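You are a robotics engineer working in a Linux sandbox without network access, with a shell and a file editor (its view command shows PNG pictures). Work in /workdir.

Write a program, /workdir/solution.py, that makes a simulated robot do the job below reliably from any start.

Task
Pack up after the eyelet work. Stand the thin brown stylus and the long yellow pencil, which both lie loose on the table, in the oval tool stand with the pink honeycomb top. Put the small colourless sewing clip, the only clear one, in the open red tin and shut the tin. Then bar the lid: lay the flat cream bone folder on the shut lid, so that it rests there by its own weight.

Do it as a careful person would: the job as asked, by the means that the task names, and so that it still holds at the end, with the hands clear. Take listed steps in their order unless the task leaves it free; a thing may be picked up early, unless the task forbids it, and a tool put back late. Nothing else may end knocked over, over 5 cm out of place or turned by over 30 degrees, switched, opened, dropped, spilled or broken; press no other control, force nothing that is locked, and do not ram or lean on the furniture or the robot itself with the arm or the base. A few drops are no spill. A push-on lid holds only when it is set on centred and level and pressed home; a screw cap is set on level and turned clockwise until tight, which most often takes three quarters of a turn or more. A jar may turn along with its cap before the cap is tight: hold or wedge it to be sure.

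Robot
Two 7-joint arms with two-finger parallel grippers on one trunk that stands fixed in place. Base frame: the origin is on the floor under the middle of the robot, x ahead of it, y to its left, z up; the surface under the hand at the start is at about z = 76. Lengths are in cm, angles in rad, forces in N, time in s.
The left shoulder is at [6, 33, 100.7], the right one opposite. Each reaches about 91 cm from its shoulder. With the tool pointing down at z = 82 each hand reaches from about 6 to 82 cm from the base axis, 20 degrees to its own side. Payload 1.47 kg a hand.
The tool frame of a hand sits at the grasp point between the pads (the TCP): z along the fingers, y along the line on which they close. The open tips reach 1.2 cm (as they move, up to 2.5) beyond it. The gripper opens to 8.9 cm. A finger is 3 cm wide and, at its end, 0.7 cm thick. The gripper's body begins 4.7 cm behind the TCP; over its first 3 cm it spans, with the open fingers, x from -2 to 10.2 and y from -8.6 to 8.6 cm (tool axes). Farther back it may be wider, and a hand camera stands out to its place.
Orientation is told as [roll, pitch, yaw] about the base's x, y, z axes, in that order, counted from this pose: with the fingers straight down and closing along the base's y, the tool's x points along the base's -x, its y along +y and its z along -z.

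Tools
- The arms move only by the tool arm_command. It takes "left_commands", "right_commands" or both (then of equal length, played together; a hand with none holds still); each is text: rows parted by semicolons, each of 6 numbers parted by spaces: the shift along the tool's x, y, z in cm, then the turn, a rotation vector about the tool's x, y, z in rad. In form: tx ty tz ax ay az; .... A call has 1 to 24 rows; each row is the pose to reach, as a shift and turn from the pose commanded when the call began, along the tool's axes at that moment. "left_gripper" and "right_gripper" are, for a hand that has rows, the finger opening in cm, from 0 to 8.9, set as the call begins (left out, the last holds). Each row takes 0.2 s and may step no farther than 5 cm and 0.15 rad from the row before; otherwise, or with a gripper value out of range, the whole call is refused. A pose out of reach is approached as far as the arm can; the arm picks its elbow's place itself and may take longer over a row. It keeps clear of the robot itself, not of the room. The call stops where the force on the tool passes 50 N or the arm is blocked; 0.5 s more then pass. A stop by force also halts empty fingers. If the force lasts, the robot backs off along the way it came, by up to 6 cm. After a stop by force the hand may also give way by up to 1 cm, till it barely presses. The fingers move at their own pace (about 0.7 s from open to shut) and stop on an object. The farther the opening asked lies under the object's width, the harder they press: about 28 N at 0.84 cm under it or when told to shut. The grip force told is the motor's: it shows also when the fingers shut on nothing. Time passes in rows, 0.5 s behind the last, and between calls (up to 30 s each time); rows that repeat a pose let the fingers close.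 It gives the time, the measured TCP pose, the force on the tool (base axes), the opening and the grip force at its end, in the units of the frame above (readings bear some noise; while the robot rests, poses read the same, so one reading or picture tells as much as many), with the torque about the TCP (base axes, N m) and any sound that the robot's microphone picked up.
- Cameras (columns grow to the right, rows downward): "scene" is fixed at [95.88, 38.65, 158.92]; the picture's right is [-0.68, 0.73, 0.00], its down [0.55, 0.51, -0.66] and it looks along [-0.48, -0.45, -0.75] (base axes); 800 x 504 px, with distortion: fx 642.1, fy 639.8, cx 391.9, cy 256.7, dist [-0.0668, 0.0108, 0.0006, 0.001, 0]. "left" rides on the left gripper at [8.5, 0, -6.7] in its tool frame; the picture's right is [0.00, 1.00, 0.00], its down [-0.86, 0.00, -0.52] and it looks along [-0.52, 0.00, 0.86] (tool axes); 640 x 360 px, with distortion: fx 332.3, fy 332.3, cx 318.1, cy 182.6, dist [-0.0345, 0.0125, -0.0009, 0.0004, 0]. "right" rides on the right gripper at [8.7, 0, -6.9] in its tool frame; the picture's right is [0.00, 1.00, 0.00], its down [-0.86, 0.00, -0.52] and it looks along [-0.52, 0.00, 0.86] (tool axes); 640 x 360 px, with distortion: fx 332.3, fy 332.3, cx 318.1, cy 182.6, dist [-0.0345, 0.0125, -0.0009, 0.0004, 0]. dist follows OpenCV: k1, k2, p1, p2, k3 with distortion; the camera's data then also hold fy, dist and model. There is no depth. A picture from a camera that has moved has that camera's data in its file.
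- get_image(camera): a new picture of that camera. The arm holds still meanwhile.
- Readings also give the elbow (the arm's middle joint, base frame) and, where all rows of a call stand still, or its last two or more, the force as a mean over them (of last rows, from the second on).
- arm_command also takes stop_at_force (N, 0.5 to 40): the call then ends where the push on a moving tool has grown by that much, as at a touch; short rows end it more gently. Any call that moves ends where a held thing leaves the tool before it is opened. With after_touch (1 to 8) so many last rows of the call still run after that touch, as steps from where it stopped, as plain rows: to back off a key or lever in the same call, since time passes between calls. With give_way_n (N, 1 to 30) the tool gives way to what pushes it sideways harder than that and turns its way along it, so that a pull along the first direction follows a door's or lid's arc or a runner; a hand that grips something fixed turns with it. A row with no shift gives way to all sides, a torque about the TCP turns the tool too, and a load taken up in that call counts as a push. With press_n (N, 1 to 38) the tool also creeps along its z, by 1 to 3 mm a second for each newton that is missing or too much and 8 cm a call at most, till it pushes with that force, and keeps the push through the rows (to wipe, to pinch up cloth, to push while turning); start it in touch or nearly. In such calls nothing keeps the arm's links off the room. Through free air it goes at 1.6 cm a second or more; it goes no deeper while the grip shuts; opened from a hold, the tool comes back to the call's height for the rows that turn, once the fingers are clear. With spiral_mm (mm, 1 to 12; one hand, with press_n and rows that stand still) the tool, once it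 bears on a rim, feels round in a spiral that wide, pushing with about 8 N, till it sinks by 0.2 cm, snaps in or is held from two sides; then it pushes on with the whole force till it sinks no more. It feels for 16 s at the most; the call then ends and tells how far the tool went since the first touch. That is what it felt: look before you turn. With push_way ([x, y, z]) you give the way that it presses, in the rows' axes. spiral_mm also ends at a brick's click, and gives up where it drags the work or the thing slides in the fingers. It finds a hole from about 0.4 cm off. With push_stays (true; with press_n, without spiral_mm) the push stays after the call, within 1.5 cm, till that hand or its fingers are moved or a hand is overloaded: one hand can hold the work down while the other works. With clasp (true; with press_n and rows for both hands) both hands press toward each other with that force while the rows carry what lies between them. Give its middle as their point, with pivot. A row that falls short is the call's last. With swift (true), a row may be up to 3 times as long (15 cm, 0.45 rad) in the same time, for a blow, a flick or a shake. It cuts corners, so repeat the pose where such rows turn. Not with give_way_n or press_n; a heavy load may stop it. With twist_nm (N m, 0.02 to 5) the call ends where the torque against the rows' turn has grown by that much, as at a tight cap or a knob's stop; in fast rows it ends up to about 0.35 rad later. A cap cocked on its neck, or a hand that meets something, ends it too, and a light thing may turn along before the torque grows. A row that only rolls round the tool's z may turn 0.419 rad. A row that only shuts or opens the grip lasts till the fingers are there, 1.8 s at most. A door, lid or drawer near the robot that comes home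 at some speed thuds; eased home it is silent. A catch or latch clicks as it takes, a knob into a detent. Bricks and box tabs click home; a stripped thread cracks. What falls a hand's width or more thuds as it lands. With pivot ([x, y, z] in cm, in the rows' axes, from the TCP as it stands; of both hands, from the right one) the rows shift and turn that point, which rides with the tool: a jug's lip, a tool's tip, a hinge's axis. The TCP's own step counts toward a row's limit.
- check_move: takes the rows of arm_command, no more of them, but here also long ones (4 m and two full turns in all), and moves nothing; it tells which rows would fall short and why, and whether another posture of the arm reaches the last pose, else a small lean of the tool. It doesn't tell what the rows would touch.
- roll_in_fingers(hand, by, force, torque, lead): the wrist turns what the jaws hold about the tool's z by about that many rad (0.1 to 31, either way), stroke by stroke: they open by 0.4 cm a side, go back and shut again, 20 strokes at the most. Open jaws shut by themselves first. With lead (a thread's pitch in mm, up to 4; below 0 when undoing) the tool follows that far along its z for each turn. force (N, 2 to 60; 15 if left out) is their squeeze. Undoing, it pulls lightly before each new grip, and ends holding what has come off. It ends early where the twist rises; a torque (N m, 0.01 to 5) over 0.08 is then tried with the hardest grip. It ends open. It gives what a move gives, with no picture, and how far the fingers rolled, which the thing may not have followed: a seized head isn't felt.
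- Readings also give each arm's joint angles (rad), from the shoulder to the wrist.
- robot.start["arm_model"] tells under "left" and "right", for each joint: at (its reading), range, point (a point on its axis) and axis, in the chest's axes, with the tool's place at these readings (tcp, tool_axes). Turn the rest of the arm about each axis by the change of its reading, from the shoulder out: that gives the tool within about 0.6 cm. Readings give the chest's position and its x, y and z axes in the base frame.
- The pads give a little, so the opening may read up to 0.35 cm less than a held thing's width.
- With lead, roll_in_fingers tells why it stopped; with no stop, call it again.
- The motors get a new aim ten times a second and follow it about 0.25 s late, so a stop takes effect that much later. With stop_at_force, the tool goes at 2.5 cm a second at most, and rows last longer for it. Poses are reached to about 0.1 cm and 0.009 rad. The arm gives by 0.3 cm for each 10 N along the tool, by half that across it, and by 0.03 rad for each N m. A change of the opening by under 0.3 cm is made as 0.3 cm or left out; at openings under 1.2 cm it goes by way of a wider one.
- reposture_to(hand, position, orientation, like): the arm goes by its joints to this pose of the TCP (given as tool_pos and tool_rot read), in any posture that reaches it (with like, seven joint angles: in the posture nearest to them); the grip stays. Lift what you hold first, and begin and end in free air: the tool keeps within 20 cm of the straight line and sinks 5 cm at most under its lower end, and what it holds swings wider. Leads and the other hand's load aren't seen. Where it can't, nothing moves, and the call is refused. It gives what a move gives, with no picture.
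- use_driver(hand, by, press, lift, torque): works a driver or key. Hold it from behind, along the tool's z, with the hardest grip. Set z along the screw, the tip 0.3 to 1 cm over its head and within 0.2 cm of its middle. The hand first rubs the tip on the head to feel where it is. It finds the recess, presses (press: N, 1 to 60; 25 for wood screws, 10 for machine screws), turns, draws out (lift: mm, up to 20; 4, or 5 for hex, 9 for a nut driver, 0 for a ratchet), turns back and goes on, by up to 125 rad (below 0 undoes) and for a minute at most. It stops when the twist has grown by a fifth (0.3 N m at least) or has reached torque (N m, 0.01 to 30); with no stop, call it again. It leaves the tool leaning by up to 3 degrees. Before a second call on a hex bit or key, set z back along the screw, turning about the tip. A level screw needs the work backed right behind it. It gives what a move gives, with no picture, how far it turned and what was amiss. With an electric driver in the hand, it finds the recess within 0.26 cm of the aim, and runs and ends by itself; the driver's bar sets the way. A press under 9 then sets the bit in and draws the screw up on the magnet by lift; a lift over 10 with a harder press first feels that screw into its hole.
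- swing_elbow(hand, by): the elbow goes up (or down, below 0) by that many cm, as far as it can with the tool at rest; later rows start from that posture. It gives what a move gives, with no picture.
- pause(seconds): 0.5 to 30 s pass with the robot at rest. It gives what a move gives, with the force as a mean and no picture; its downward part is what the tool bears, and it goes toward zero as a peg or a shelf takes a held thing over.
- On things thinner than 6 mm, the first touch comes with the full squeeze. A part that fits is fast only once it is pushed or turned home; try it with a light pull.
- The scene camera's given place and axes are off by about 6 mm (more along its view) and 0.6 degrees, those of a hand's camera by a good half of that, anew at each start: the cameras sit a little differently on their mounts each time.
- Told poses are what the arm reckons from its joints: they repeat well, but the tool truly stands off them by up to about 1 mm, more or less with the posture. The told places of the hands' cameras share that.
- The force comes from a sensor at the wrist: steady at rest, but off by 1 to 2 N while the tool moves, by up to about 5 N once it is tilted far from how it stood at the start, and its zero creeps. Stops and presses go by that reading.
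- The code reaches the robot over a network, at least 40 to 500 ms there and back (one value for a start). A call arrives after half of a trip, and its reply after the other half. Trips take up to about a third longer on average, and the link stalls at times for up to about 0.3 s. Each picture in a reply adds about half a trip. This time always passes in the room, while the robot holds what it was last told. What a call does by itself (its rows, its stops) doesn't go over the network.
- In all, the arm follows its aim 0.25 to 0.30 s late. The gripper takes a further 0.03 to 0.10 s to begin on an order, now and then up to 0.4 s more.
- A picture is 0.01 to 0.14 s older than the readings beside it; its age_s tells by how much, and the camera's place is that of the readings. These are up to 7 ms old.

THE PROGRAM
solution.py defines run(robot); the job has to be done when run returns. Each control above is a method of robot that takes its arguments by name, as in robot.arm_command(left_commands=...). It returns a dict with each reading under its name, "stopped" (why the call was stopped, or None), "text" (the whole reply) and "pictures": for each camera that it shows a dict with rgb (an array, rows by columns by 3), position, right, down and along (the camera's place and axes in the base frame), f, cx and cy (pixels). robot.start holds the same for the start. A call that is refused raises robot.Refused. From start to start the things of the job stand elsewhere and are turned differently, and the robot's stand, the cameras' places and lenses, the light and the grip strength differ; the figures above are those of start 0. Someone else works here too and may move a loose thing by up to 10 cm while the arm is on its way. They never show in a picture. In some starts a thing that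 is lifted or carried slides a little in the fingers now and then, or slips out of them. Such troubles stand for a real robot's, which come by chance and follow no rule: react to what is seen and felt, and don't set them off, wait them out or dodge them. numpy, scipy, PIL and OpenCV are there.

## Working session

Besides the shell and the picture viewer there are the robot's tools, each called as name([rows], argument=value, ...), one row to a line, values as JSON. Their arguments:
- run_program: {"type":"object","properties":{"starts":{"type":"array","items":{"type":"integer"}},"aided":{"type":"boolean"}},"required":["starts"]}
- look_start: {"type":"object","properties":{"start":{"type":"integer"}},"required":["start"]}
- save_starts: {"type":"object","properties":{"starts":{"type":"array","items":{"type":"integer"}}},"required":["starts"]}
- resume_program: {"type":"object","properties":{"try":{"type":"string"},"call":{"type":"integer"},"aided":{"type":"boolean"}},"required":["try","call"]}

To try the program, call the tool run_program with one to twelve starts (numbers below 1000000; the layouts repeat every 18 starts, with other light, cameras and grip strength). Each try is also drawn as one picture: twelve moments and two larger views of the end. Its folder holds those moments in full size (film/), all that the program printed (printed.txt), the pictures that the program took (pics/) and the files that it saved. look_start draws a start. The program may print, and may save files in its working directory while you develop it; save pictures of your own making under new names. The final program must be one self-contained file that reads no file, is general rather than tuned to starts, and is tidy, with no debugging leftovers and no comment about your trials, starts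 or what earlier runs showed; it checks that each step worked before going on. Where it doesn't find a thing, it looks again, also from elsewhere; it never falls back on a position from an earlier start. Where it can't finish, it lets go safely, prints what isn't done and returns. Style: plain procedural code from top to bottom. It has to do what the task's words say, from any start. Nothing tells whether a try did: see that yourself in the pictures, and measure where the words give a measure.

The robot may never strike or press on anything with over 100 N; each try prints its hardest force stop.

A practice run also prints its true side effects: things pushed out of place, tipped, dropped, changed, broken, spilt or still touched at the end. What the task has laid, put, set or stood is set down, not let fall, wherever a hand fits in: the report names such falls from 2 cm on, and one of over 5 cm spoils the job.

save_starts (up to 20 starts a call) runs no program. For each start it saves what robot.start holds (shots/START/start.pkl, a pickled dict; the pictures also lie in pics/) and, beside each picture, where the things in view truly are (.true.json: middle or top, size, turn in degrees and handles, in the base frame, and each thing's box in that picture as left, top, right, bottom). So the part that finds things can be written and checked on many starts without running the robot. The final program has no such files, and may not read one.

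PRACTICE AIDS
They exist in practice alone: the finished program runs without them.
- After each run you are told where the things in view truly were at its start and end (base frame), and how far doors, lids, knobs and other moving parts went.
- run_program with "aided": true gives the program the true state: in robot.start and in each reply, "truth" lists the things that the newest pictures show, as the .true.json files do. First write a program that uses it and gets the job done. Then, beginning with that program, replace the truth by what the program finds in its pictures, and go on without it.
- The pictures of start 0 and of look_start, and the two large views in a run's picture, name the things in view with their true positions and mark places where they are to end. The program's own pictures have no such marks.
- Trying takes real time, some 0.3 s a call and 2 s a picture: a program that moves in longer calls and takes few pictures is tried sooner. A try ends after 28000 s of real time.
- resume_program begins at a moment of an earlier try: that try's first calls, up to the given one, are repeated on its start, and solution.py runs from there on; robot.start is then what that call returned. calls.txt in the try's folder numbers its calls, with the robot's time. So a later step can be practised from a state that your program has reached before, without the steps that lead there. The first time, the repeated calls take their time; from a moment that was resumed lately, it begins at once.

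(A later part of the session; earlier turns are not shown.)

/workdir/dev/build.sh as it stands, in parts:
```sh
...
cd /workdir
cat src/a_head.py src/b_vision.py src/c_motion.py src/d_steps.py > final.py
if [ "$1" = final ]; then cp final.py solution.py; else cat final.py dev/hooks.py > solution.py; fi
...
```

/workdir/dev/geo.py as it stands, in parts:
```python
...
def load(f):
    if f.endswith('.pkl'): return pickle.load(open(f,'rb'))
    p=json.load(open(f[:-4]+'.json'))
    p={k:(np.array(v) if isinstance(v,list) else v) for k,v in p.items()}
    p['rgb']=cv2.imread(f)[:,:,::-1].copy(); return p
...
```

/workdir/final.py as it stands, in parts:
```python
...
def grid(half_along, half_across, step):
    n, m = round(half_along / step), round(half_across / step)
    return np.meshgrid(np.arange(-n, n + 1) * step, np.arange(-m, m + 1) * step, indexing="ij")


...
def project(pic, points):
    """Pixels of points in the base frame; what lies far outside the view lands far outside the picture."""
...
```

run_program(starts=[200,201,202,203,204,205,206,207,208,209,210,211])

```text
start 200: the program ran to its end; ended at 382 s after 157 calls; force stops 0; side effects: none; picture: runs/039_start200/film.png
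truly, at the start (base frame, cm): pencil middle [37.5, -16.8, 76.4], turned -90.0 degrees; tool stand middle [55.0, -3.0, 77.7], turned -90.0 degrees; embossing stylus middle [36.0, 4.1, 76.3], turned -90.0 degrees; sewing clip middle [51.0, 27.0, 76.3], turned -90.0 degrees; eyelet tin middle [50.0, 15.0, 76.5], turned -90.0 degrees; tin lid middle [50.0, 20.4, 80.4], turned to 115.0 degrees (shut 0.0, open 115.0); bone folder middle [73.6, -11.1, 76.5], turned -174.0 degrees; clip jaw middle [51.0, 26.8, 76.6], turned to -0.0 degrees (shut 0.0, open 32.0); eyelet middle [50.0, 17.2, 76.3], turned -53.0 degrees; eyelet middle [48.8, 15.0, 76.3], turned -53.0 degrees; eyelet middle [50.9, 16.1, 76.3], turned -53.0 degrees; eyelet middle [50.7, 13.9, 76.3], turned -53.0 degrees; eyelet middle [50.3, 12.8, 76.3], turned -53.0 degrees; pear card middle [72.5, -16.8, 77.6], turned 23.0 degrees; offcut card middle [72.9, -22.1, 76.0], turned 19.0 degrees; glue bottle middle [75.1, 6.4, 78.2], turned 146.0 degrees
truly, at the end (base frame, cm): pencil middle [54.8, -5.8, 83.9], turned 172.0 degrees; tool stand middle [55.0, -3.0, 77.7], turned -90.0 degrees; embossing stylus middle [54.3, -0.3, 82.9], turned 178.0 degrees; eyelet tin middle [50.0, 14.9, 76.5], turned -90.0 degrees; tin lid middle [50.0, 14.9, 77.2], turned to 0.8 degrees (shut 0.0, open 115.0); bone folder middle [50.2, 14.9, 77.6], turned -135.0 degrees; plain gift tag middle [63.3, 41.5, 76.0], turned 121.0 degrees; tag end middle [65.6, 42.9, 76.0], turned to 0.0 degrees (shut 0.0, open 80.0); rubber stamp middle [65.0, -51.0, 79.2], turned -80.0 degrees; plain gift tag middle [66.0, 51.2, 76.0], turned 38.0 degrees; tag end middle [67.6, 49.1, 76.0], turned to 0.0 degrees (shut 0.0, open 80.0)
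truly, parts that move: tin lid turns from 0 (shut) to 115 (open) degrees: 115 at the start, 0.4 to 115 on the way, 0.8 at the end; clip jaw turns from 0 (shut) to 32 (open) degrees: -0 at the start, -0 to 2 on the way, -0 at the end; tag end turns from 0 (shut) to 80 (open) degrees: 0 at the start, 0 to 0 on the way, -0 at the end; clip jaw turns from 0 (shut) to 32 (open) degrees: -0 at the start, -0 to -0 on the way, -0 at the end; clip jaw turns from 0 (shut) to 32 (open) degrees: 2 at the start, 2 to 2 on the way, 2 at the end; booklet cover turns from 0 (shut) to 178 (open) degrees: -0 at the start, -0 to -0 on the way, -0 at the end; clip jaw turns from 0 (shut) to 32 (open) degrees: -0 at the start, -0 to -0 on the way, -0 at the end; clip jaw turns from 0 (shut) to 32 (open) degrees: -0 at the start, -0 to -0 on the way, -0 at the end
Done: stand the stylus in the stand
Done: stand the pencil in the stand
Done: put the clip in the tin
Done: shut the tin
Done: lay the folder on the lid

start 201: the program ran to its end; ended at 510 s after 202 calls; force stops 0; side effects: none; picture: runs/039_start201/film.png
truly, at the start (base frame, cm): pencil middle [32.5, -31.8, 76.4], turned -90.0 degrees; tool stand middle [50.0, -18.0, 77.7], turned -90.0 degrees; embossing stylus middle [31.0, -10.9, 76.3], turned -90.0 degrees; sewing clip middle [46.0, 12.0, 76.3], turned -90.0 degrees; eyelet tin middle [45.0, 0.0, 76.5], turned -90.0 degrees; tin lid middle [45.0, 5.4, 80.4], turned to 115.0 degrees (shut 0.0, open 115.0); bone folder middle [68.6, -26.1, 76.5], turned -174.0 degrees; clip jaw middle [46.0, 11.8, 76.6], turned to -0.0 degrees (shut 0.0, open 32.0); eyelet middle [45.0, 2.2, 76.3], turned -53.0 degrees; eyelet middle [45.9, 1.1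, 76.3], turned -53.0 degrees; eyelet middle [43.8, 0.0, 76.3], turned -53.0 degrees; eyelet middle [45.7, -1.1, 76.3], turned -53.0 degrees; pear card middle [67.5, -31.8, 77.6], turned 23.0 degrees; eyelet middle [45.3, -2.2, 76.3], turned -53.0 degrees; offcut card middle [67.9, -37.1, 76.0], turned 19.0 degrees; plain gift tag middle [58.3, 26.5, 76.0], turned 121.0 degrees
truly, at the end (base frame, cm): pencil middle [50.2, -20.8, 83.9], turned 139.0 degrees; tool stand middle [50.0, -18.0, 77.7], turned -90.0 degrees; embossing stylus middle [49.3, -15.4, 82.9], turned -169.0 degrees; sewing clip middle [43.7, -1.4, 76.6], turned 122.0 degrees; eyelet tin middle [45.1, 0.0, 76.5], turned -90.0 degrees; tin lid middle [45.1, 0.0, 77.2], turned to 0.7 degrees (shut 0.0, open 115.0); bone folder middle [45.3, 0.0, 77.5], turned 180.0 degrees; plain gift tag middle [58.3, 26.5, 76.0], turned 121.0 degrees; plain gift tag middle [61.0, 36.2, 76.0], turned 38.0 degrees; tag end middle [60.6, 27.9, 76.0], turned to 0.0 degrees (shut 0.0, open 80.0); tag end middle [62.6, 34.1, 76.0], turned to 0.0 degrees (shut 0.0, open 80.0); album page middle [62.5, 46.5, 76.0], turned -73.0 degrees; pear card middle [67.5, -31.7, 77.5], turned 22.0 degrees; offcut card middle [67.9, -37.1, 76.0], turned 19.0 degrees; rubber stamp middle [60.0, -66.0, 79.2], turned -80.0 degrees; ruler middle [71.6, -42.1, 76.2], turned -33.0 degrees
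truly, parts that move: tin lid turns from 0 (shut) to 115 (open) degrees: 115 at the start, 0.7 to 115 on the way, 0.7 at the end; clip jaw turns from 0 (shut) to 32 (open) degrees: -0 at the start, -0 to 2 on the way, -0 at the end; tag end turns from 0 (shut) to 80 (open) degrees: 0 at the start, 0 to 0 on the way, 0 at the end; tag end turns from 0 (shut) to 80 (open) degrees: 0 at the start, 0 to 0 on the way, 0 at the end; tag end turns from 0 (shut) to 80 (open) degrees: 0 at the start, 0 to 0 on the way, 0 at the end; clip jaw turns from 0 (shut) to 32 (open) degrees: 2 at the start, 2 to 2 on the way, 2 at the end; booklet cover turns from 0 (shut) to 178 (open) degrees: -0 at the start, -0 to -0 on the way, -0 at the end; clip jaw turns from 0 (shut) to 32 (open) degrees: 2.1 at the start, 2.1 to 2.1 on the way, 2.1 at the end
Done: stand the stylus in the stand
Done: stand the pencil in the stand
Trouble: the fingers have lost the clip
Trouble: the fingers have lost the clip
Done: put the clip in the tin
Done: shut the tin
Done: lay the folder on the lid

start 202: the program ran to its end; ended at 371 s after 159 calls; force stops 0; side effects: none; picture: runs/039_start202/film.png
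truly, at the start (base frame, cm): pencil middle [37.5, -11.8, 76.4], turned -90.0 degrees; tool stand middle [55.0, 2.0, 77.7], turned -90.0 degrees; embossing stylus middle [36.0, 9.1, 76.3], turned -90.0 degrees; sewing clip middle [51.0, 32.0, 76.3], turned -90.0 degrees; eyelet tin middle [50.0, 20.0, 76.5], turned -90.0 degrees; tin lid middle [50.0, 25.4, 80.4], turned to 115.0 degrees (shut 0.0, open 115.0); bone folder middle [73.6, -6.1, 76.5], turned -174.0 degrees; clip jaw middle [51.0, 31.8, 76.6], turned to -0.0 degrees (shut 0.0, open 32.0); eyelet middle [50.0, 22.2, 76.3], turned -53.0 degrees; eyelet middle [48.8, 20.0, 76.3], turned -53.0 degrees; eyelet middle [50.9, 21.1, 76.3], turned -53.0 degrees; eyelet middle [50.7, 18.9, 76.3], turned -53.0 degrees; eyelet middle [50.3, 17.8, 76.3], turned -53.0 degrees
truly, at the end (base frame, cm): pencil middle [55.0, -0.9, 83.9], turned 177.0 degrees; tool stand middle [55.0, 2.0, 77.7], turned -90.0 degrees; embossing stylus middle [54.3, 4.7, 82.9], turned -163.0 degrees; eyelet tin middle [50.0, 19.9, 76.5], turned -90.0 degrees; tin lid middle [50.0, 19.9, 77.2], turned to 0.8 degrees (shut 0.0, open 115.0); bone folder middle [50.3, 20.0, 77.6], turned -179.0 degrees; plain gift tag middle [63.3, 46.5, 76.0], turned 121.0 degrees; tag end middle [65.6, 47.9, 76.0], turned to 0.0 degrees (shut 0.0, open 80.0)
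truly, parts that move: tin lid turns from 0 (shut) to 115 (open) degrees: 115 at the start, 0.5 to 115 on the way, 0.8 at the end; clip jaw turns from 0 (shut) to 32 (open) degrees: -0 at the start, -0 to 2 on the way, -0 at the end; clip jaw turns from 0 (shut) to 32 (open) degrees: -0 at the start, -0 to -0 on the way, -0 at the end; clip jaw turns from 0 (shut) to 32 (open) degrees: 2 at the start, 2 to 2 on the way, 2 at the end; tag end turns from 0 (shut) to 80 (open) degrees: 0 at the start, 0 to 0 on the way, 0 at the end; pliers handle turns from 0 (shut) to 8 (open) degrees: -0 at the start, -0 to -0 on the way, -0 at the end; clip jaw turns from 0 (shut) to 32 (open) degrees: -0 at the start, -0 to -0 on the way, -0 at the end; clip jaw turns from 0 (shut) to 32 (open) degrees: -0 at the start, -0 to -0 on the way, -0 at the end
Done: stand the stylus in the stand
Done: stand the pencil in the stand
Done: put the clip in the tin
Done: shut the tin
Done: lay the folder on the lid

start 203: the program ran to its end; ended at 413 s after 203 calls; force stops 0; side effects: none; picture: runs/039_start203/film.png
truly, at the start (base frame, cm): pencil middle [42.5, -11.8, 76.4], turned -90.0 degrees; tool stand middle [60.0, 2.0, 77.7], turned -90.0 degrees; embossing stylus middle [41.0, 9.1, 76.3], turned -90.0 degrees; sewing clip middle [56.0, 32.0, 76.3], turned -90.0 degrees; eyelet tin middle [55.0, 20.0, 76.5], turned -90.0 degrees; tin lid middle [55.0, 25.4, 80.4], turned to 115.0 degrees (shut 0.0, open 115.0); bone folder middle [78.6, -6.1, 76.5], turned -174.0 degrees; clip jaw middle [56.0, 31.8, 76.6], turned to -0.0 degrees (shut 0.0, open 32.0); eyelet middle [55.0, 22.2, 76.3], turned -53.0 degrees; eyelet middle [53.8, 20.0, 76.3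], turned -53.0 degrees; eyelet middle [55.9, 21.1, 76.3], turned -53.0 degrees; eyelet middle [55.7, 18.9, 76.3], turned -53.0 degrees; eyelet middle [55.3, 17.8, 76.3], turned -53.0 degrees; plain gift tag middle [68.3, 46.5, 76.0], turned 121.0 degrees; tag end middle [70.6, 47.9, 76.0], turned to 0.0 degrees (shut 0.0, open 80.0); clip jaw middle [76.9, 15.2, 76.8], turned to 2.0 degrees (shut 0.0, open 32.0)
truly, at the end (base frame, cm): pencil middle [60.0, -0.8, 83.9], turned 176.0 degrees; tool stand middle [60.0, 2.0, 77.7], turned -90.0 degrees; embossing stylus middle [59.3, 4.7, 82.9], turned -162.0 degrees; eyelet tin middle [55.0, 19.9, 76.5], turned -90.0 degrees; tin lid middle [55.0, 19.9, 77.2], turned to 1.0 degrees (shut 0.0, open 115.0); bone folder middle [55.1, 20.2, 77.6], turned -135.0 degrees; plain gift tag middle [68.3, 46.5, 76.0], turned 121.0 degrees; tag end middle [70.6, 47.9, 76.0], turned to 0.0 degrees (shut 0.0, open 80.0)
truly, parts that move: tin lid turns from 0 (shut) to 115 (open) degrees: 115 at the start, 0.1 to 115 on the way, 1 at the end; clip jaw turns from 0 (shut) to 32 (open) degrees: -0 at the start, -0 to -0 on the way, -0 at the end; tag end turns from 0 (shut) to 80 (open) degrees: 0 at the start, 0 to 0 on the way, 0 at the end; clip jaw turns from 0 (shut) to 32 (open) degrees: 2 at the start, 2 to 2 on the way, 2 at the end; booklet cover turns from 0 (shut) to 178 (open) degrees: -0 at the start, -0 to -0 on the way, -0 at the end; clip jaw turns from 0 (shut) to 32 (open) degrees: -0 at the start, -0 to 2 on the way, -0 at the end; pliers handle turns from 0 (shut) to 8 (open) degrees: -0 at the start, -0 to -0 on the way, -0 at the end; clip jaw turns from 0 (shut) to 32 (open) degrees: -0 at the start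, -0 to -0 on the way, -0 at the end
Done: stand the stylus in the stand
Done: stand the pencil in the stand
Trouble: the fingers have lost the clip
Done: put the clip in the tin
Done: shut the tin
Done: lay the folder on the lid

start 204: the program ran to its end; ended at 319 s after 155 calls; force stops 0; side effects: none; picture: runs/039_start204/film.png
truly, at the start (base frame, cm): pencil middle [37.5, -21.8, 76.4], turned -90.0 degrees; tool stand middle [55.0, -8.0, 77.7], turned -90.0 degrees; embossing stylus middle [36.0, -0.9, 76.3], turned -90.0 degrees; sewing clip middle [51.0, 22.0, 76.3], turned -90.0 degrees; eyelet tin middle [50.0, 10.0, 76.5], turned -90.0 degrees; tin lid middle [50.0, 15.4, 80.4], turned to 115.0 degrees (shut 0.0, open 115.0); bone folder middle [73.6, -16.1, 76.5], turned -174.0 degrees; clip jaw middle [51.0, 21.8, 76.6], turned to -0.0 degrees (shut 0.0, open 32.0); eyelet middle [50.0, 12.2, 76.3], turned -53.0 degrees; eyelet middle [50.9, 11.1, 76.3], turned -53.0 degrees; eyelet middle [48.8, 10.0, 76.3], turned -53.0 degrees; eyelet middle [50.7, 8.9, 76.3], turned -53.0 degrees; eyelet middle [50.3, 7.8, 76.3], turned -53.0 degrees; plain gift tag middle [63.3, 36.5, 76.0], turned 121.0 degrees; tag end middle [65.6, 37.9, 76.0], turned to 0.0 degrees (shut 0.0, open 80.0); tag end middle [67.6, 44.1, 76.0], turned to 0.0 degrees (shut 0.0, open 80.0)
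truly, at the end (base frame, cm): pencil middle [55.2, -10.9, 83.9], turned 166.0 degrees; tool stand middle [55.0, -8.0, 77.7], turned -90.0 degrees; embossing stylus middle [54.3, -5.4, 82.9], turned -168.0 degrees; eyelet tin middle [50.0, 10.0, 76.5], turned -90.0 degrees; tin lid middle [50.0, 10.0, 77.2], turned to 1.0 degrees (shut 0.0, open 115.0); bone folder middle [50.0, 10.0, 77.6], turned -135.0 degrees; plain gift tag middle [63.3, 36.5, 76.0], turned 121.0 degrees; tag end middle [65.6, 37.9, 76.0], turned to 0.0 degrees (shut 0.0, open 80.0); plain gift tag middle [66.0, 46.2, 76.0], turned 38.0 degrees; tag end middle [67.6, 44.1, 76.0], turned to 0.0 degrees (shut 0.0, open 80.0); rubber stamp middle [65.0, -56.0, 79.2], turned -80.0 degrees; album page middle [67.5, 56.5, 76.0], turned -73.0 degrees
truly, parts that move: tin lid turns from 0 (shut) to 115 (open) degrees: 115 at the start, 0.2 to 115 on the way, 1 at the end; clip jaw turns from 0 (shut) to 32 (open) degrees: -0 at the start, -0 to 2 on the way, -0 at the end; tag end turns from 0 (shut) to 80 (open) degrees: 0 at the start, 0 to 0 on the way, 0 at the end; tag end turns from 0 (shut) to 80 (open) degrees: 0 at the start, 0 to 0 on the way, 0 at the end; clip jaw turns from 0 (shut) to 32 (open) degrees: -0 at the start, -0 to -0 on the way, -0 at the end; tag end turns from 0 (shut) to 80 (open) degrees: 0 at the start, 0 to 0 on the way, -0 at the end; clip jaw turns from 0 (shut) to 32 (open) degrees: 2 at the start, 2 to 2 on the way, 2 at the end; booklet cover turns from 0 (shut) to 178 (open) degrees: -0 at the start, -0 to -0 on the way, -0 at the end
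Done: stand the stylus in the stand
Done: stand the pencil in the stand
Done: put the clip in the tin
Done: shut the tin
Done: lay the folder on the lid

start 205: the program ran to its end; ended at 367 s after 157 calls; force stops 0; side effects: none; picture: runs/039_start205/film.png
truly, at the start (base frame, cm): pencil middle [37.5, -26.8, 76.4], turned -90.0 degrees; tool stand middle [55.0, -13.0, 77.7], turned -90.0 degrees; embossing stylus middle [36.0, -5.9, 76.3], turned -90.0 degrees; sewing clip middle [51.0, 17.0, 76.3], turned -90.0 degrees; eyelet tin middle [50.0, 5.0, 76.5], turned -90.0 degrees; tin lid middle [50.0, 10.4, 80.4], turned to 115.0 degrees (shut 0.0, open 115.0); bone folder middle [73.6, -21.1, 76.5], turned -174.0 degrees; clip jaw middle [51.0, 16.8, 76.6], turned to -0.0 degrees (shut 0.0, open 32.0); eyelet middle [50.0, 7.2, 76.3], turned -53.0 degrees; eyelet middle [48.8, 5.0, 76.3], turned -53.0 degrees; eyelet middle [50.9, 6.1, 76.3], turned -53.0 degrees; eyelet middle [50.7, 3.9, 76.3], turned -53.0 degrees; eyelet middle [50.3, 2.8, 76.3], turned -53.0 degrees; plain gift tag middle [63.3, 31.5, 76.0], turned 121.0 degrees; tag end middle [65.6, 32.9, 76.0], turned to 0.0 degrees (shut 0.0, open 80.0); pear card middle [72.5, -26.8, 77.6], turned 23.0 degrees
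truly, at the end (base frame, cm): pencil middle [55.1, -15.8, 83.9], turned 161.0 degrees; tool stand middle [55.0, -13.0, 77.7], turned -90.0 degrees; embossing stylus middle [54.3, -10.3, 82.9], turned -169.0 degrees; eyelet tin middle [50.1, 4.9, 76.5], turned -90.0 degrees; tin lid middle [50.1, 4.9, 77.2], turned to 1.1 degrees (shut 0.0, open 115.0); bone folder middle [50.3, 5.0, 77.6], turned -134.0 degrees; rubber stamp middle [65.0, -61.0, 79.2], turned -80.0 degrees
truly, parts that move: tin lid turns from 0 (shut) to 115 (open) degrees: 115 at the start, 0.1 to 115 on the way, 1.1 at the end; clip jaw turns from 0 (shut) to 32 (open) degrees: -0 at the start, -0 to 2 on the way, -0 at the end; tag end turns from 0 (shut) to 80 (open) degrees: 0 at the start, 0 to 0 on the way, -0 at the end; tag end turns from 0 (shut) to 80 (open) degrees: 0 at the start, 0 to 0 on the way, 0 at the end; tag end turns from 0 (shut) to 80 (open) degrees: 0 at the start, 0 to 0 on the way, 0 at the end; clip jaw turns from 0 (shut) to 32 (open) degrees: 2 at the start, 2 to 2 on the way, 2 at the end; booklet cover turns from 0 (shut) to 178 (open) degrees: -0 at the start, -0 to -0 on the way, -0 at the end; clip jaw turns from 0 (shut) to 32 (open) degrees: 2.1 at the start, 2.1 to 2.1 on the way, 2.1 at the end
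Done: stand the stylus in the stand
Done: stand the pencil in the stand
Done: put the clip in the tin
Done: shut the tin
Done: lay the folder on the lid

start 206: the program ran to its end; ended at 331 s after 154 calls; force stops 0; side effects: none; picture: runs/039_start206/film.png
truly, at the start (base frame, cm): pencil middle [32.5, -21.8, 76.4], turned -90.0 degrees; tool stand middle [50.0, -8.0, 77.7], turned -90.0 degrees; embossing stylus middle [31.0, -0.9, 76.3], turned -90.0 degrees; sewing clip middle [46.0, 22.0, 76.3], turned -90.0 degrees; eyelet tin middle [45.0, 10.0, 76.5], turned -90.0 degrees; tin lid middle [45.0, 15.4, 80.4], turned to 115.0 degrees (shut 0.0, open 115.0); bone folder middle [68.6, -16.1, 76.5], turned -174.0 degrees; clip jaw middle [46.0, 21.8, 76.6], turned to -0.0 degrees (shut 0.0, open 32.0); eyelet middle [45.0, 12.2, 76.3], turned -53.0 degrees; eyelet middle [45.9, 11.1, 76.3], turned -53.0 degrees; eyelet middle [43.8, 10.0, 76.3], turned -53.0 degrees; eyelet middle [45.7, 8.9, 76.3], turned -53.0 degrees; eyelet middle [45.3, 7.8, 76.3], turned -53.0 degrees; plain gift tag middle [58.3, 36.5, 76.0], turned 121.0 degrees; tag end middle [60.6, 37.9, 76.0], turned to 0.0 degrees (shut 0.0, open 80.0); clip jaw middle [66.9, 5.2, 76.8], turned to 2.0 degrees (shut 0.0, open 32.0)
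truly, at the end (base frame, cm): pencil middle [50.0, -10.9, 83.9], turned 174.0 degrees; tool stand middle [50.0, -8.0, 77.7], turned -90.0 degrees; embossing stylus middle [49.4, -5.4, 82.9], turned -158.0 degrees; eyelet tin middle [44.8, 9.9, 76.5], turned -90.0 degrees; tin lid middle [44.8, 9.9, 77.2], turned to 1.0 degrees (shut 0.0, open 115.0); bone folder middle [44.8, 9.9, 77.6], turned -137.0 degrees; plain gift tag middle [58.3, 36.5, 76.0], turned 121.0 degrees; tag end middle [60.6, 37.9, 76.0], turned to 0.0 degrees (shut 0.0, open 80.0); plain gift tag middle [61.0, 46.2, 76.0], turned 38.0 degrees; tag end middle [62.6, 44.1, 76.0], turned to 0.0 degrees (shut 0.0, open 80.0); rubber stamp middle [60.0, -56.0, 79.2], turned -80.0 degrees; album page middle [62.5, 56.5, 76.0], turned -73.0 degrees; offcut card middle [67.9, -27.1, 76.0], turned 19.0 degrees; garden photo middle [70.5, 38.5, 76.0], turned -109.0 degrees; pear card middle [67.5, -21.8, 77.6], turned 23.0 degrees; ruler middle [71.6, -32.1, 76.2], turned -33.0 degrees
truly, parts that move: tin lid turns from 0 (shut) to 115 (open) degrees: 115 at the start, 0.2 to 115 on the way, 1 at the end; clip jaw turns from 0 (shut) to 32 (open) degrees: -0 at the start, -0 to -0 on the way, -0 at the end; tag end turns from 0 (shut) to 80 (open) degrees: 0 at the start, 0 to 0 on the way, -0 at the end; clip jaw turns from 0 (shut) to 32 (open) degrees: 2 at the start, 2 to 2 on the way, 2 at the end; clip jaw turns from 0 (shut) to 32 (open) degrees: -0 at the start, -0 to 2 on the way, -0 at the end; tag end turns from 0 (shut) to 80 (open) degrees: 0 at the start, 0 to 0 on the way, 0 at the end; tag end turns from 0 (shut) to 80 (open) degrees: 0 at the start, 0 to 0 on the way, 0 at the end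; booklet cover turns from 0 (shut) to 178 (open) degrees: -0 at the start, -0 to -0 on the way, -0 at the end
Done: stand the stylus in the stand
Done: stand the pencil in the stand
Done: put the clip in the tin
Done: shut the tin
Done: lay the folder on the lid

start 207: the program ran to its end; ended at 337 s after 156 calls; force stops 0; side effects: none; picture: runs/039_start207/film.png
truly, at the start (base frame, cm): pencil middle [32.5, -16.8, 76.4], turned -90.0 degrees; tool stand middle [50.0, -3.0, 77.7], turned -90.0 degrees; embossing stylus middle [31.0, 4.1, 76.3], turned -90.0 degrees; sewing clip middle [46.0, 27.0, 76.3], turned -90.0 degrees; eyelet tin middle [45.0, 15.0, 76.5], turned -90.0 degrees; tin lid middle [45.0, 20.4, 80.4], turned to 115.0 degrees (shut 0.0, open 115.0); bone folder middle [68.6, -11.1, 76.5], turned -174.0 degrees; clip jaw middle [46.0, 26.8, 76.6], turned to -0.0 degrees (shut 0.0, open 32.0); eyelet middle [45.0, 17.2, 76.3], turned -53.0 degrees; eyelet middle [43.8, 15.0, 76.3], turned -53.0 degrees; eyelet middle [45.9, 16.1, 76.3], turned -53.0 degrees; eyelet middle [45.7, 13.9, 76.3], turned -53.0 degrees; eyelet middle [45.3, 12.8, 76.3], turned -53.0 degrees; pear card middle [67.5, -16.8, 77.6], turned 23.0 degrees; offcut card middle [67.9, -22.1, 76.0], turned 19.0 degrees; glue bottle middle [70.1, 6.4, 78.2], turned 146.0 degrees
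truly, at the end (base frame, cm): pencil middle [50.1, -5.9, 83.9], turned 177.0 degrees; tool stand middle [50.0, -3.0, 77.7], turned -90.0 degrees; embossing stylus middle [49.3, -0.4, 82.9], turned -163.0 degrees; eyelet tin middle [45.1, 15.0, 76.5], turned -90.0 degrees; tin lid middle [45.1, 15.0, 77.2], turned to 0.8 degrees (shut 0.0, open 115.0); bone folder middle [45.6, 15.0, 77.6], turned -179.0 degrees; rubber stamp middle [60.0, -51.0, 79.2], turned -80.0 degrees; title card middle [60.0, -63.0, 76.0], turned -94.0 degrees; offcut card middle [67.9, -22.1, 76.0], turned 19.0 degrees; eraser middle [71.0, -47.0, 76.6], turned -20.0 degrees; pear card middle [67.5, -16.8, 77.6], turned 23.0 degrees
truly, parts that move: tin lid turns from 0 (shut) to 115 (open) degrees: 115 at the start, 0.4 to 115 on the way, 0.8 at the end; clip jaw turns from 0 (shut) to 32 (open) degrees: -0 at the start, -0 to 2 on the way, -0 at the end; clip jaw turns from 0 (shut) to 32 (open) degrees: -0 at the start, -0 to -0 on the way, -0 at the end; clip jaw turns from 0 (shut) to 32 (open) degrees: 2 at the start, 2 to 2 on the way, 2 at the end; tag end turns from 0 (shut) to 80 (open) degrees: -0 at the start, -0 to -0 on the way, -0 at the end; booklet cover turns from 0 (shut) to 178 (open) degrees: -0 at the start, -0 to -0 on the way, -0 at the end; pliers handle turns from 0 (shut) to 8 (open) degrees: -0 at the start, -0 to -0 on the way, -0 at the end; clip jaw turns from 0 (shut) to 32 (open) degrees: -0 at the start, -0 to -0 on the way, -0 at the end
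Done: stand the stylus in the stand
Done: stand the pencil in the stand
Done: put the clip in the tin
Done: shut the tin
Done: lay the folder on the lid

start 208: the program ran to its end; ended at 354 s after 156 calls; force stops 0; side effects: none; picture: runs/039_start208/film.png
truly, at the start (base frame, cm): pencil middle [47.5, -16.8, 76.4], turned -90.0 degrees; tool stand middle [65.0, -3.0, 77.7], turned -90.0 degrees; embossing stylus middle [46.0, 4.1, 76.3], turned -90.0 degrees; sewing clip middle [61.0, 27.0, 76.3], turned -90.0 degrees; eyelet tin middle [60.0, 15.0, 76.5], turned -90.0 degrees; tin lid middle [60.0, 20.4, 80.4], turned to 115.0 degrees (shut 0.0, open 115.0); bone folder middle [83.6, -11.1, 76.5], turned -174.0 degrees; eyelet middle [60.3, 12.8, 76.3], turned -53.0 degrees; eyelet middle [58.8, 15.0, 76.3], turned -53.0 degrees; eyelet middle [60.7, 13.9, 76.3], turned -53.0 degrees; eyelet middle [60.9, 16.1, 76.3], turned -53.0 degrees; eyelet middle [60.0, 17.2, 76.3], turned -53.0 degrees; clip jaw middle [61.0, 26.8, 76.6], turned to -0.0 degrees (shut 0.0, open 32.0)
truly, at the end (base frame, cm): pencil middle [65.1, -5.8, 83.9], turned 167.0 degrees; tool stand middle [65.0, -3.0, 77.7], turned -90.0 degrees; embossing stylus middle [64.3, -0.4, 82.9], turned -170.0 degrees; eyelet tin middle [59.9, 15.0, 76.5], turned -90.0 degrees; tin lid middle [59.9, 15.0, 77.2], turned to 1.0 degrees (shut 0.0, open 115.0); bone folder middle [60.2, 15.3, 77.6], turned -135.0 degrees
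truly, parts that move: tin lid turns from 0 (shut) to 115 (open) degrees: 115 at the start, 0.2 to 115 on the way, 1 at the end; clip jaw turns from 0 (shut) to 32 (open) degrees: -0 at the start, -0 to 2 on the way, -0 at the end; clip jaw turns from 0 (shut) to 32 (open) degrees: -0 at the start, -0 to -0 on the way, -0 at the end; clip jaw turns from 0 (shut) to 32 (open) degrees: 2 at the start, 2 to 2 on the way, 2 at the end; booklet cover turns from 0 (shut) to 178 (open) degrees: -0 at the start, -0 to -0 on the way, -0 at the end; pliers handle turns from 0 (shut) to 8 (open) degrees: -0 at the start, -0 to -0 on the way, -0 at the end; tag end turns from 0 (shut) to 80 (open) degrees: -0 at the start, -0 to -0 on the way, -0 at the end; clip jaw turns from 0 (shut) to 32 (open) degrees: -0 at the start, -0 to -0 on the way, -0 at the end
Done: stand the stylus in the stand
Done: stand the pencil in the stand
Done: put the clip in the tin
Done: shut the tin
Done: lay the folder on the lid

start 209: the program ran to its end; ended at 339 s after 164 calls; force stops 0; side effects: none; picture: runs/039_start209/film.png
truly, at the start (base frame, cm): pencil middle [37.5, -21.8, 76.4], turned -90.0 degrees; tool stand middle [55.0, -8.0, 77.7], turned -90.0 degrees; embossing stylus middle [36.0, -0.9, 76.3], turned -90.0 degrees; sewing clip middle [51.0, 22.0, 76.3], turned -90.0 degrees; eyelet tin middle [50.0, 10.0, 76.5], turned -90.0 degrees; tin lid middle [50.0, 15.4, 80.4], turned to 115.0 degrees (shut 0.0, open 115.0); bone folder middle [73.6, -16.1, 76.5], turned -174.0 degrees; clip jaw middle [51.0, 21.8, 76.6], turned to -0.0 degrees (shut 0.0, open 32.0); eyelet middle [50.0, 12.2, 76.3], turned -53.0 degrees; eyelet middle [48.8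, 10.0, 76.3], turned -53.0 degrees; eyelet middle [50.9, 11.1, 76.3], turned -53.0 degrees; eyelet middle [50.7, 8.9, 76.3], turned -53.0 degrees; eyelet middle [50.3, 7.8, 76.3], turned -53.0 degrees; pear card middle [72.5, -21.8, 77.6], turned 23.0 degrees; offcut card middle [72.9, -27.1, 76.0], turned 19.0 degrees; plain gift tag middle [63.3, 36.5, 76.0], turned 121.0 degrees
truly, at the end (base frame, cm): pencil middle [55.0, -10.8, 83.9], turned 166.0 degrees; tool stand middle [55.0, -8.0, 77.7], turned -90.0 degrees; embossing stylus middle [54.3, -5.4, 82.9], turned -168.0 degrees; eyelet tin middle [50.0, 9.9, 76.5], turned -90.0 degrees; tin lid middle [50.0, 9.9, 77.2], turned to 1.1 degrees (shut 0.0, open 115.0); bone folder middle [50.2, 10.1, 77.6], turned -136.0 degrees; plain gift tag middle [63.3, 36.5, 76.0], turned 121.0 degrees; tag end middle [65.6, 37.9, 76.0], turned to 0.0 degrees (shut 0.0, open 80.0); plain gift tag middle [66.0, 46.2, 76.0], turned 38.0 degrees; tag end middle [67.6, 44.1, 76.0], turned to 0.0 degrees (shut 0.0, open 80.0); rubber stamp middle [65.0, -56.0, 79.2], turned -80.0 degrees; album page middle [67.5, 56.5, 76.0], turned -73.0 degrees
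truly, parts that move: tin lid turns from 0 (shut) to 115 (open) degrees: 115 at the start, 0.2 to 115 on the way, 1.1 at the end; clip jaw turns from 0 (shut) to 32 (open) degrees: -0 at the start, -0 to 2 on the way, -0 at the end; tag end turns from 0 (shut) to 80 (open) degrees: 0 at the start, 0 to 0 on the way, -0 at the end; clip jaw turns from 0 (shut) to 32 (open) degrees: -0 at the start, -0 to -0 on the way, -0 at the end; clip jaw turns from 0 (shut) to 32 (open) degrees: 2 at the start, 2 to 2 on the way, 2 at the end; tag end turns from 0 (shut) to 80 (open) degrees: 0 at the start, 0 to 0 on the way, 0 at the end; tag end turns from 0 (shut) to 80 (open) degrees: 0 at the start, 0 to 0 on the way, 0 at the end; booklet cover turns from 0 (shut) to 178 (open) degrees: -0 at the start, -0 to -0 on the way, -0 at the end
Done: stand the stylus in the stand
Done: stand the pencil in the stand
Done: put the clip in the tin
Done: shut the tin
Done: lay the folder on the lid

start 210: the program ran to its end; ended at 420 s after 199 calls; force stops 0; side effects: none; picture: runs/039_start210/film.png
truly, at the start (base frame, cm): pencil middle [47.5, -31.8, 76.4], turned -90.0 degrees; tool stand middle [65.0, -18.0, 77.7], turned -90.0 degrees; embossing stylus middle [46.0, -10.9, 76.3], turned -90.0 degrees; sewing clip middle [61.0, 12.0, 76.3], turned -90.0 degrees; eyelet tin middle [60.0, 0.0, 76.5], turned -90.0 degrees; tin lid middle [60.0, 5.4, 80.4], turned to 115.0 degrees (shut 0.0, open 115.0); bone folder middle [83.6, -26.1, 76.5], turned -174.0 degrees; eyelet middle [60.3, -2.2, 76.3], turned -53.0 degrees; eyelet middle [58.8, 0.0, 76.3], turned -53.0 degrees; eyelet middle [60.7, -1.1, 76.3], turned -53.0 degrees; clip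 jaw middle [61.0, 11.8, 76.6], turned to -0.0 degrees (shut 0.0, open 32.0); eyelet middle [60.9, 1.1, 76.3], turned -53.0 degrees; eyelet middle [60.0, 2.2, 76.3], turned -53.0 degrees
truly, at the end (base frame, cm): pencil middle [65.1, -20.8, 83.9], turned 157.0 degrees; tool stand middle [65.0, -18.0, 77.7], turned -90.0 degrees; embossing stylus middle [65.2, -15.4, 82.9], turned -172.0 degrees; sewing clip middle [62.1, -1.8, 76.7], turned -91.0 degrees; eyelet tin middle [60.0, 0.0, 76.5], turned -90.0 degrees; tin lid middle [60.0, 0.0, 77.2], turned to 1.0 degrees (shut 0.0, open 115.0); bone folder middle [60.2, 0.2, 77.6], turned -180.0 degrees
truly, parts that move: tin lid turns from 0 (shut) to 115 (open) degrees: 115 at the start, 0.1 to 115 on the way, 1 at the end; clip jaw turns from 0 (shut) to 32 (open) degrees: -0 at the start, -0 to 2 on the way, -0 at the end; tag end turns from 0 (shut) to 80 (open) degrees: 0 at the start, 0 to 0 on the way, -0 at the end; clip jaw turns from 0 (shut) to 32 (open) degrees: -0 at the start, -0 to -0 on the way, -0 at the end; clip jaw turns from 0 (shut) to 32 (open) degrees: 2 at the start, 2 to 2 on the way, 2 at the end; booklet cover turns from 0 (shut) to 178 (open) degrees: -0 at the start, -0 to -0 on the way, -0 at the end; pliers handle turns from 0 (shut) to 8 (open) degrees: -0 at the start, -0 to -0 on the way, -0 at the end; clip jaw turns from 0 (shut) to 32 (open) degrees: -0 at the start, -0 to -0 on the way, -0 at the end
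Done: stand the stylus in the stand
Done: stand the pencil in the stand
Trouble: the fingers have lost the clip
Done: put the clip in the tin
Done: shut the tin
Done: lay the folder on the lid

start 211: the program ran to its end; ended at 455 s after 203 calls; force stops 0; side effects: none; picture: runs/039_start211/film.png
truly, at the start (base frame, cm): pencil middle [47.5, -31.8, 76.4], turned -90.0 degrees; tool stand middle [65.0, -18.0, 77.7], turned -90.0 degrees; embossing stylus middle [46.0, -10.9, 76.3], turned -90.0 degrees; sewing clip middle [61.0, 12.0, 76.3], turned -90.0 degrees; eyelet tin middle [60.0, 0.0, 76.5], turned -90.0 degrees; tin lid middle [60.0, 5.4, 80.4], turned to 115.0 degrees (shut 0.0, open 115.0); bone folder middle [83.6, -26.1, 76.5], turned -174.0 degrees; eyelet middle [60.3, -2.2, 76.3], turned -53.0 degrees; eyelet middle [58.8, 0.0, 76.3], turned -53.0 degrees; eyelet middle [60.7, -1.1, 76.3], turned -53.0 degrees; eyelet middle [60.9, 1.1, 76.3], turned -53.0 degrees; eyelet middle [60.0, 2.2, 76.3], turned -53.0 degrees; clip jaw middle [61.0, 11.8, 76.6], turned to -0.0 degrees (shut 0.0, open 32.0)
truly, at the end (base frame, cm): pencil middle [65.1, -20.9, 83.9], turned 158.0 degrees; tool stand middle [65.0, -18.0, 77.7], turned -90.0 degrees; embossing stylus middle [65.2, -15.4, 82.9], turned -177.0 degrees; eyelet tin middle [60.1, -0.2, 76.5], turned -89.0 degrees; tin lid middle [60.1, -0.2, 77.2], turned to 1.2 degrees (shut 0.0, open 115.0); bone folder middle [60.1, -0.3, 77.6], turned -134.0 degrees
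truly, parts that move: tin lid turns from 0 (shut) to 115 (open) degrees: 115 at the start, 0.2 to 115 on the way, 1.2 at the end; clip jaw turns from 0 (shut) to 32 (open) degrees: -0 at the start, -0 to 2 on the way, -0 at the end; tag end turns from 0 (shut) to 80 (open) degrees: 0 at the start, 0 to 0 on the way, 0 at the end; tag end turns from 0 (shut) to 80 (open) degrees: 0 at the start, 0 to 0 on the way, 0 at the end; tag end turns from 0 (shut) to 80 (open) degrees: 0 at the start, 0 to 0 on the way, -0 at the end; clip jaw turns from 0 (shut) to 32 (open) degrees: -0 at the start, -0 to -0 on the way, -0 at the end; clip jaw turns from 0 (shut) to 32 (open) degrees: 2 at the start, 2 to 2.2 on the way, 2.2 at the end; booklet cover turns from 0 (shut) to 178 (open) degrees: -0 at the start, -0 to -0 on the way, -0 at the end
Done: stand the stylus in the stand
Done: stand the pencil in the stand
Done: put the clip in the tin
Done: shut the tin
Trouble: the fingers have lost the folder
Trouble: the fingers have lost the folder
Done: lay the folder on the lid
```

```bash
cd /workdir; cat > dev/sheet.py <<'E'
import sys,glob,json,cv2,numpy as np,pickle,re
sys.path.insert(0,'dev')
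exec(open('final.py').read())
SH={0:(0,0),1:(-10,5),9:(-10,5),2:(-5,5),3:(-10,-10),14:(-10,-10),17:(-10,-10),4:(-5,10),5:(0,10),6:(-5,0),11:(-5,0),16:(-5,0),7:(-5,-5),8:(-10,0),10:(5,5),12:(5,-10),13:(5,-10),15:(0,-10)}
def cam(f):
    j=json.load(open(f[:-4]+'.json')); p={k:(np.array(v) if isinstance(v,list) else v) for k,v in j.items()}; p['rgb']=cv2.imread(f); return p
rows=[]
for r in sorted(glob.glob('runs/%s_start*'%sys.argv[1])):
    n=int(r.split('start')[1]); tin=np.array([55.,10])+SH[n%18]
    crops=[]
    for f in sorted(glob.glob(r+'/pics/*_[lr]*t.png')):
        p=cam(f)
        a,b=grid(7.5,7.5,0.075)
        px=project(p,np.stack([tin[0]-a,tin[1]-b,np.full_like(a,76.7)],-1)).astype(np.float32)
        c=px[100,100]
        if abs(c[0]-320)<60 and abs(c[1]-180)<45:
            im=cv2.remap(p['rgb'],px[...,0],px[...,1],cv2.INTER_CUBIC)[:200,:200]
            mid=np.log(im[75:125,75:125].astype(float)+4)
            crops.append((f,im))
    # the last open view is the one before the first view whose floor is dark
    light=[np.median(im[70:130,70:130,1]) / np.median(im[150:200,0:200,1]) for f,im in crops]
    k=max(i for i,l in enumerate(light[:-1]) if l>1.15 and (i+1==len(light) or True) and i<len(light)-2) if len(crops)>2 else 0
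    cell=np.hstack([crops[k][1],crops[-1][1]]).copy()
    cv2.putText(cell,str(n),(3,16),0,0.6,(0,255,255),2); rows.append(cell)
while len(rows)%3: rows.append(rows[0]*0)
cv2.imwrite('/tmp/v.png',np.vstack([np.hstack(rows[i:i+3]) for i in range(0,len(rows),3)]))
E
python dev/sheet.py 039; cat runs/039_start200/pics/168_left.json 2>/dev/null | head -5
```

```text
(no output)
```

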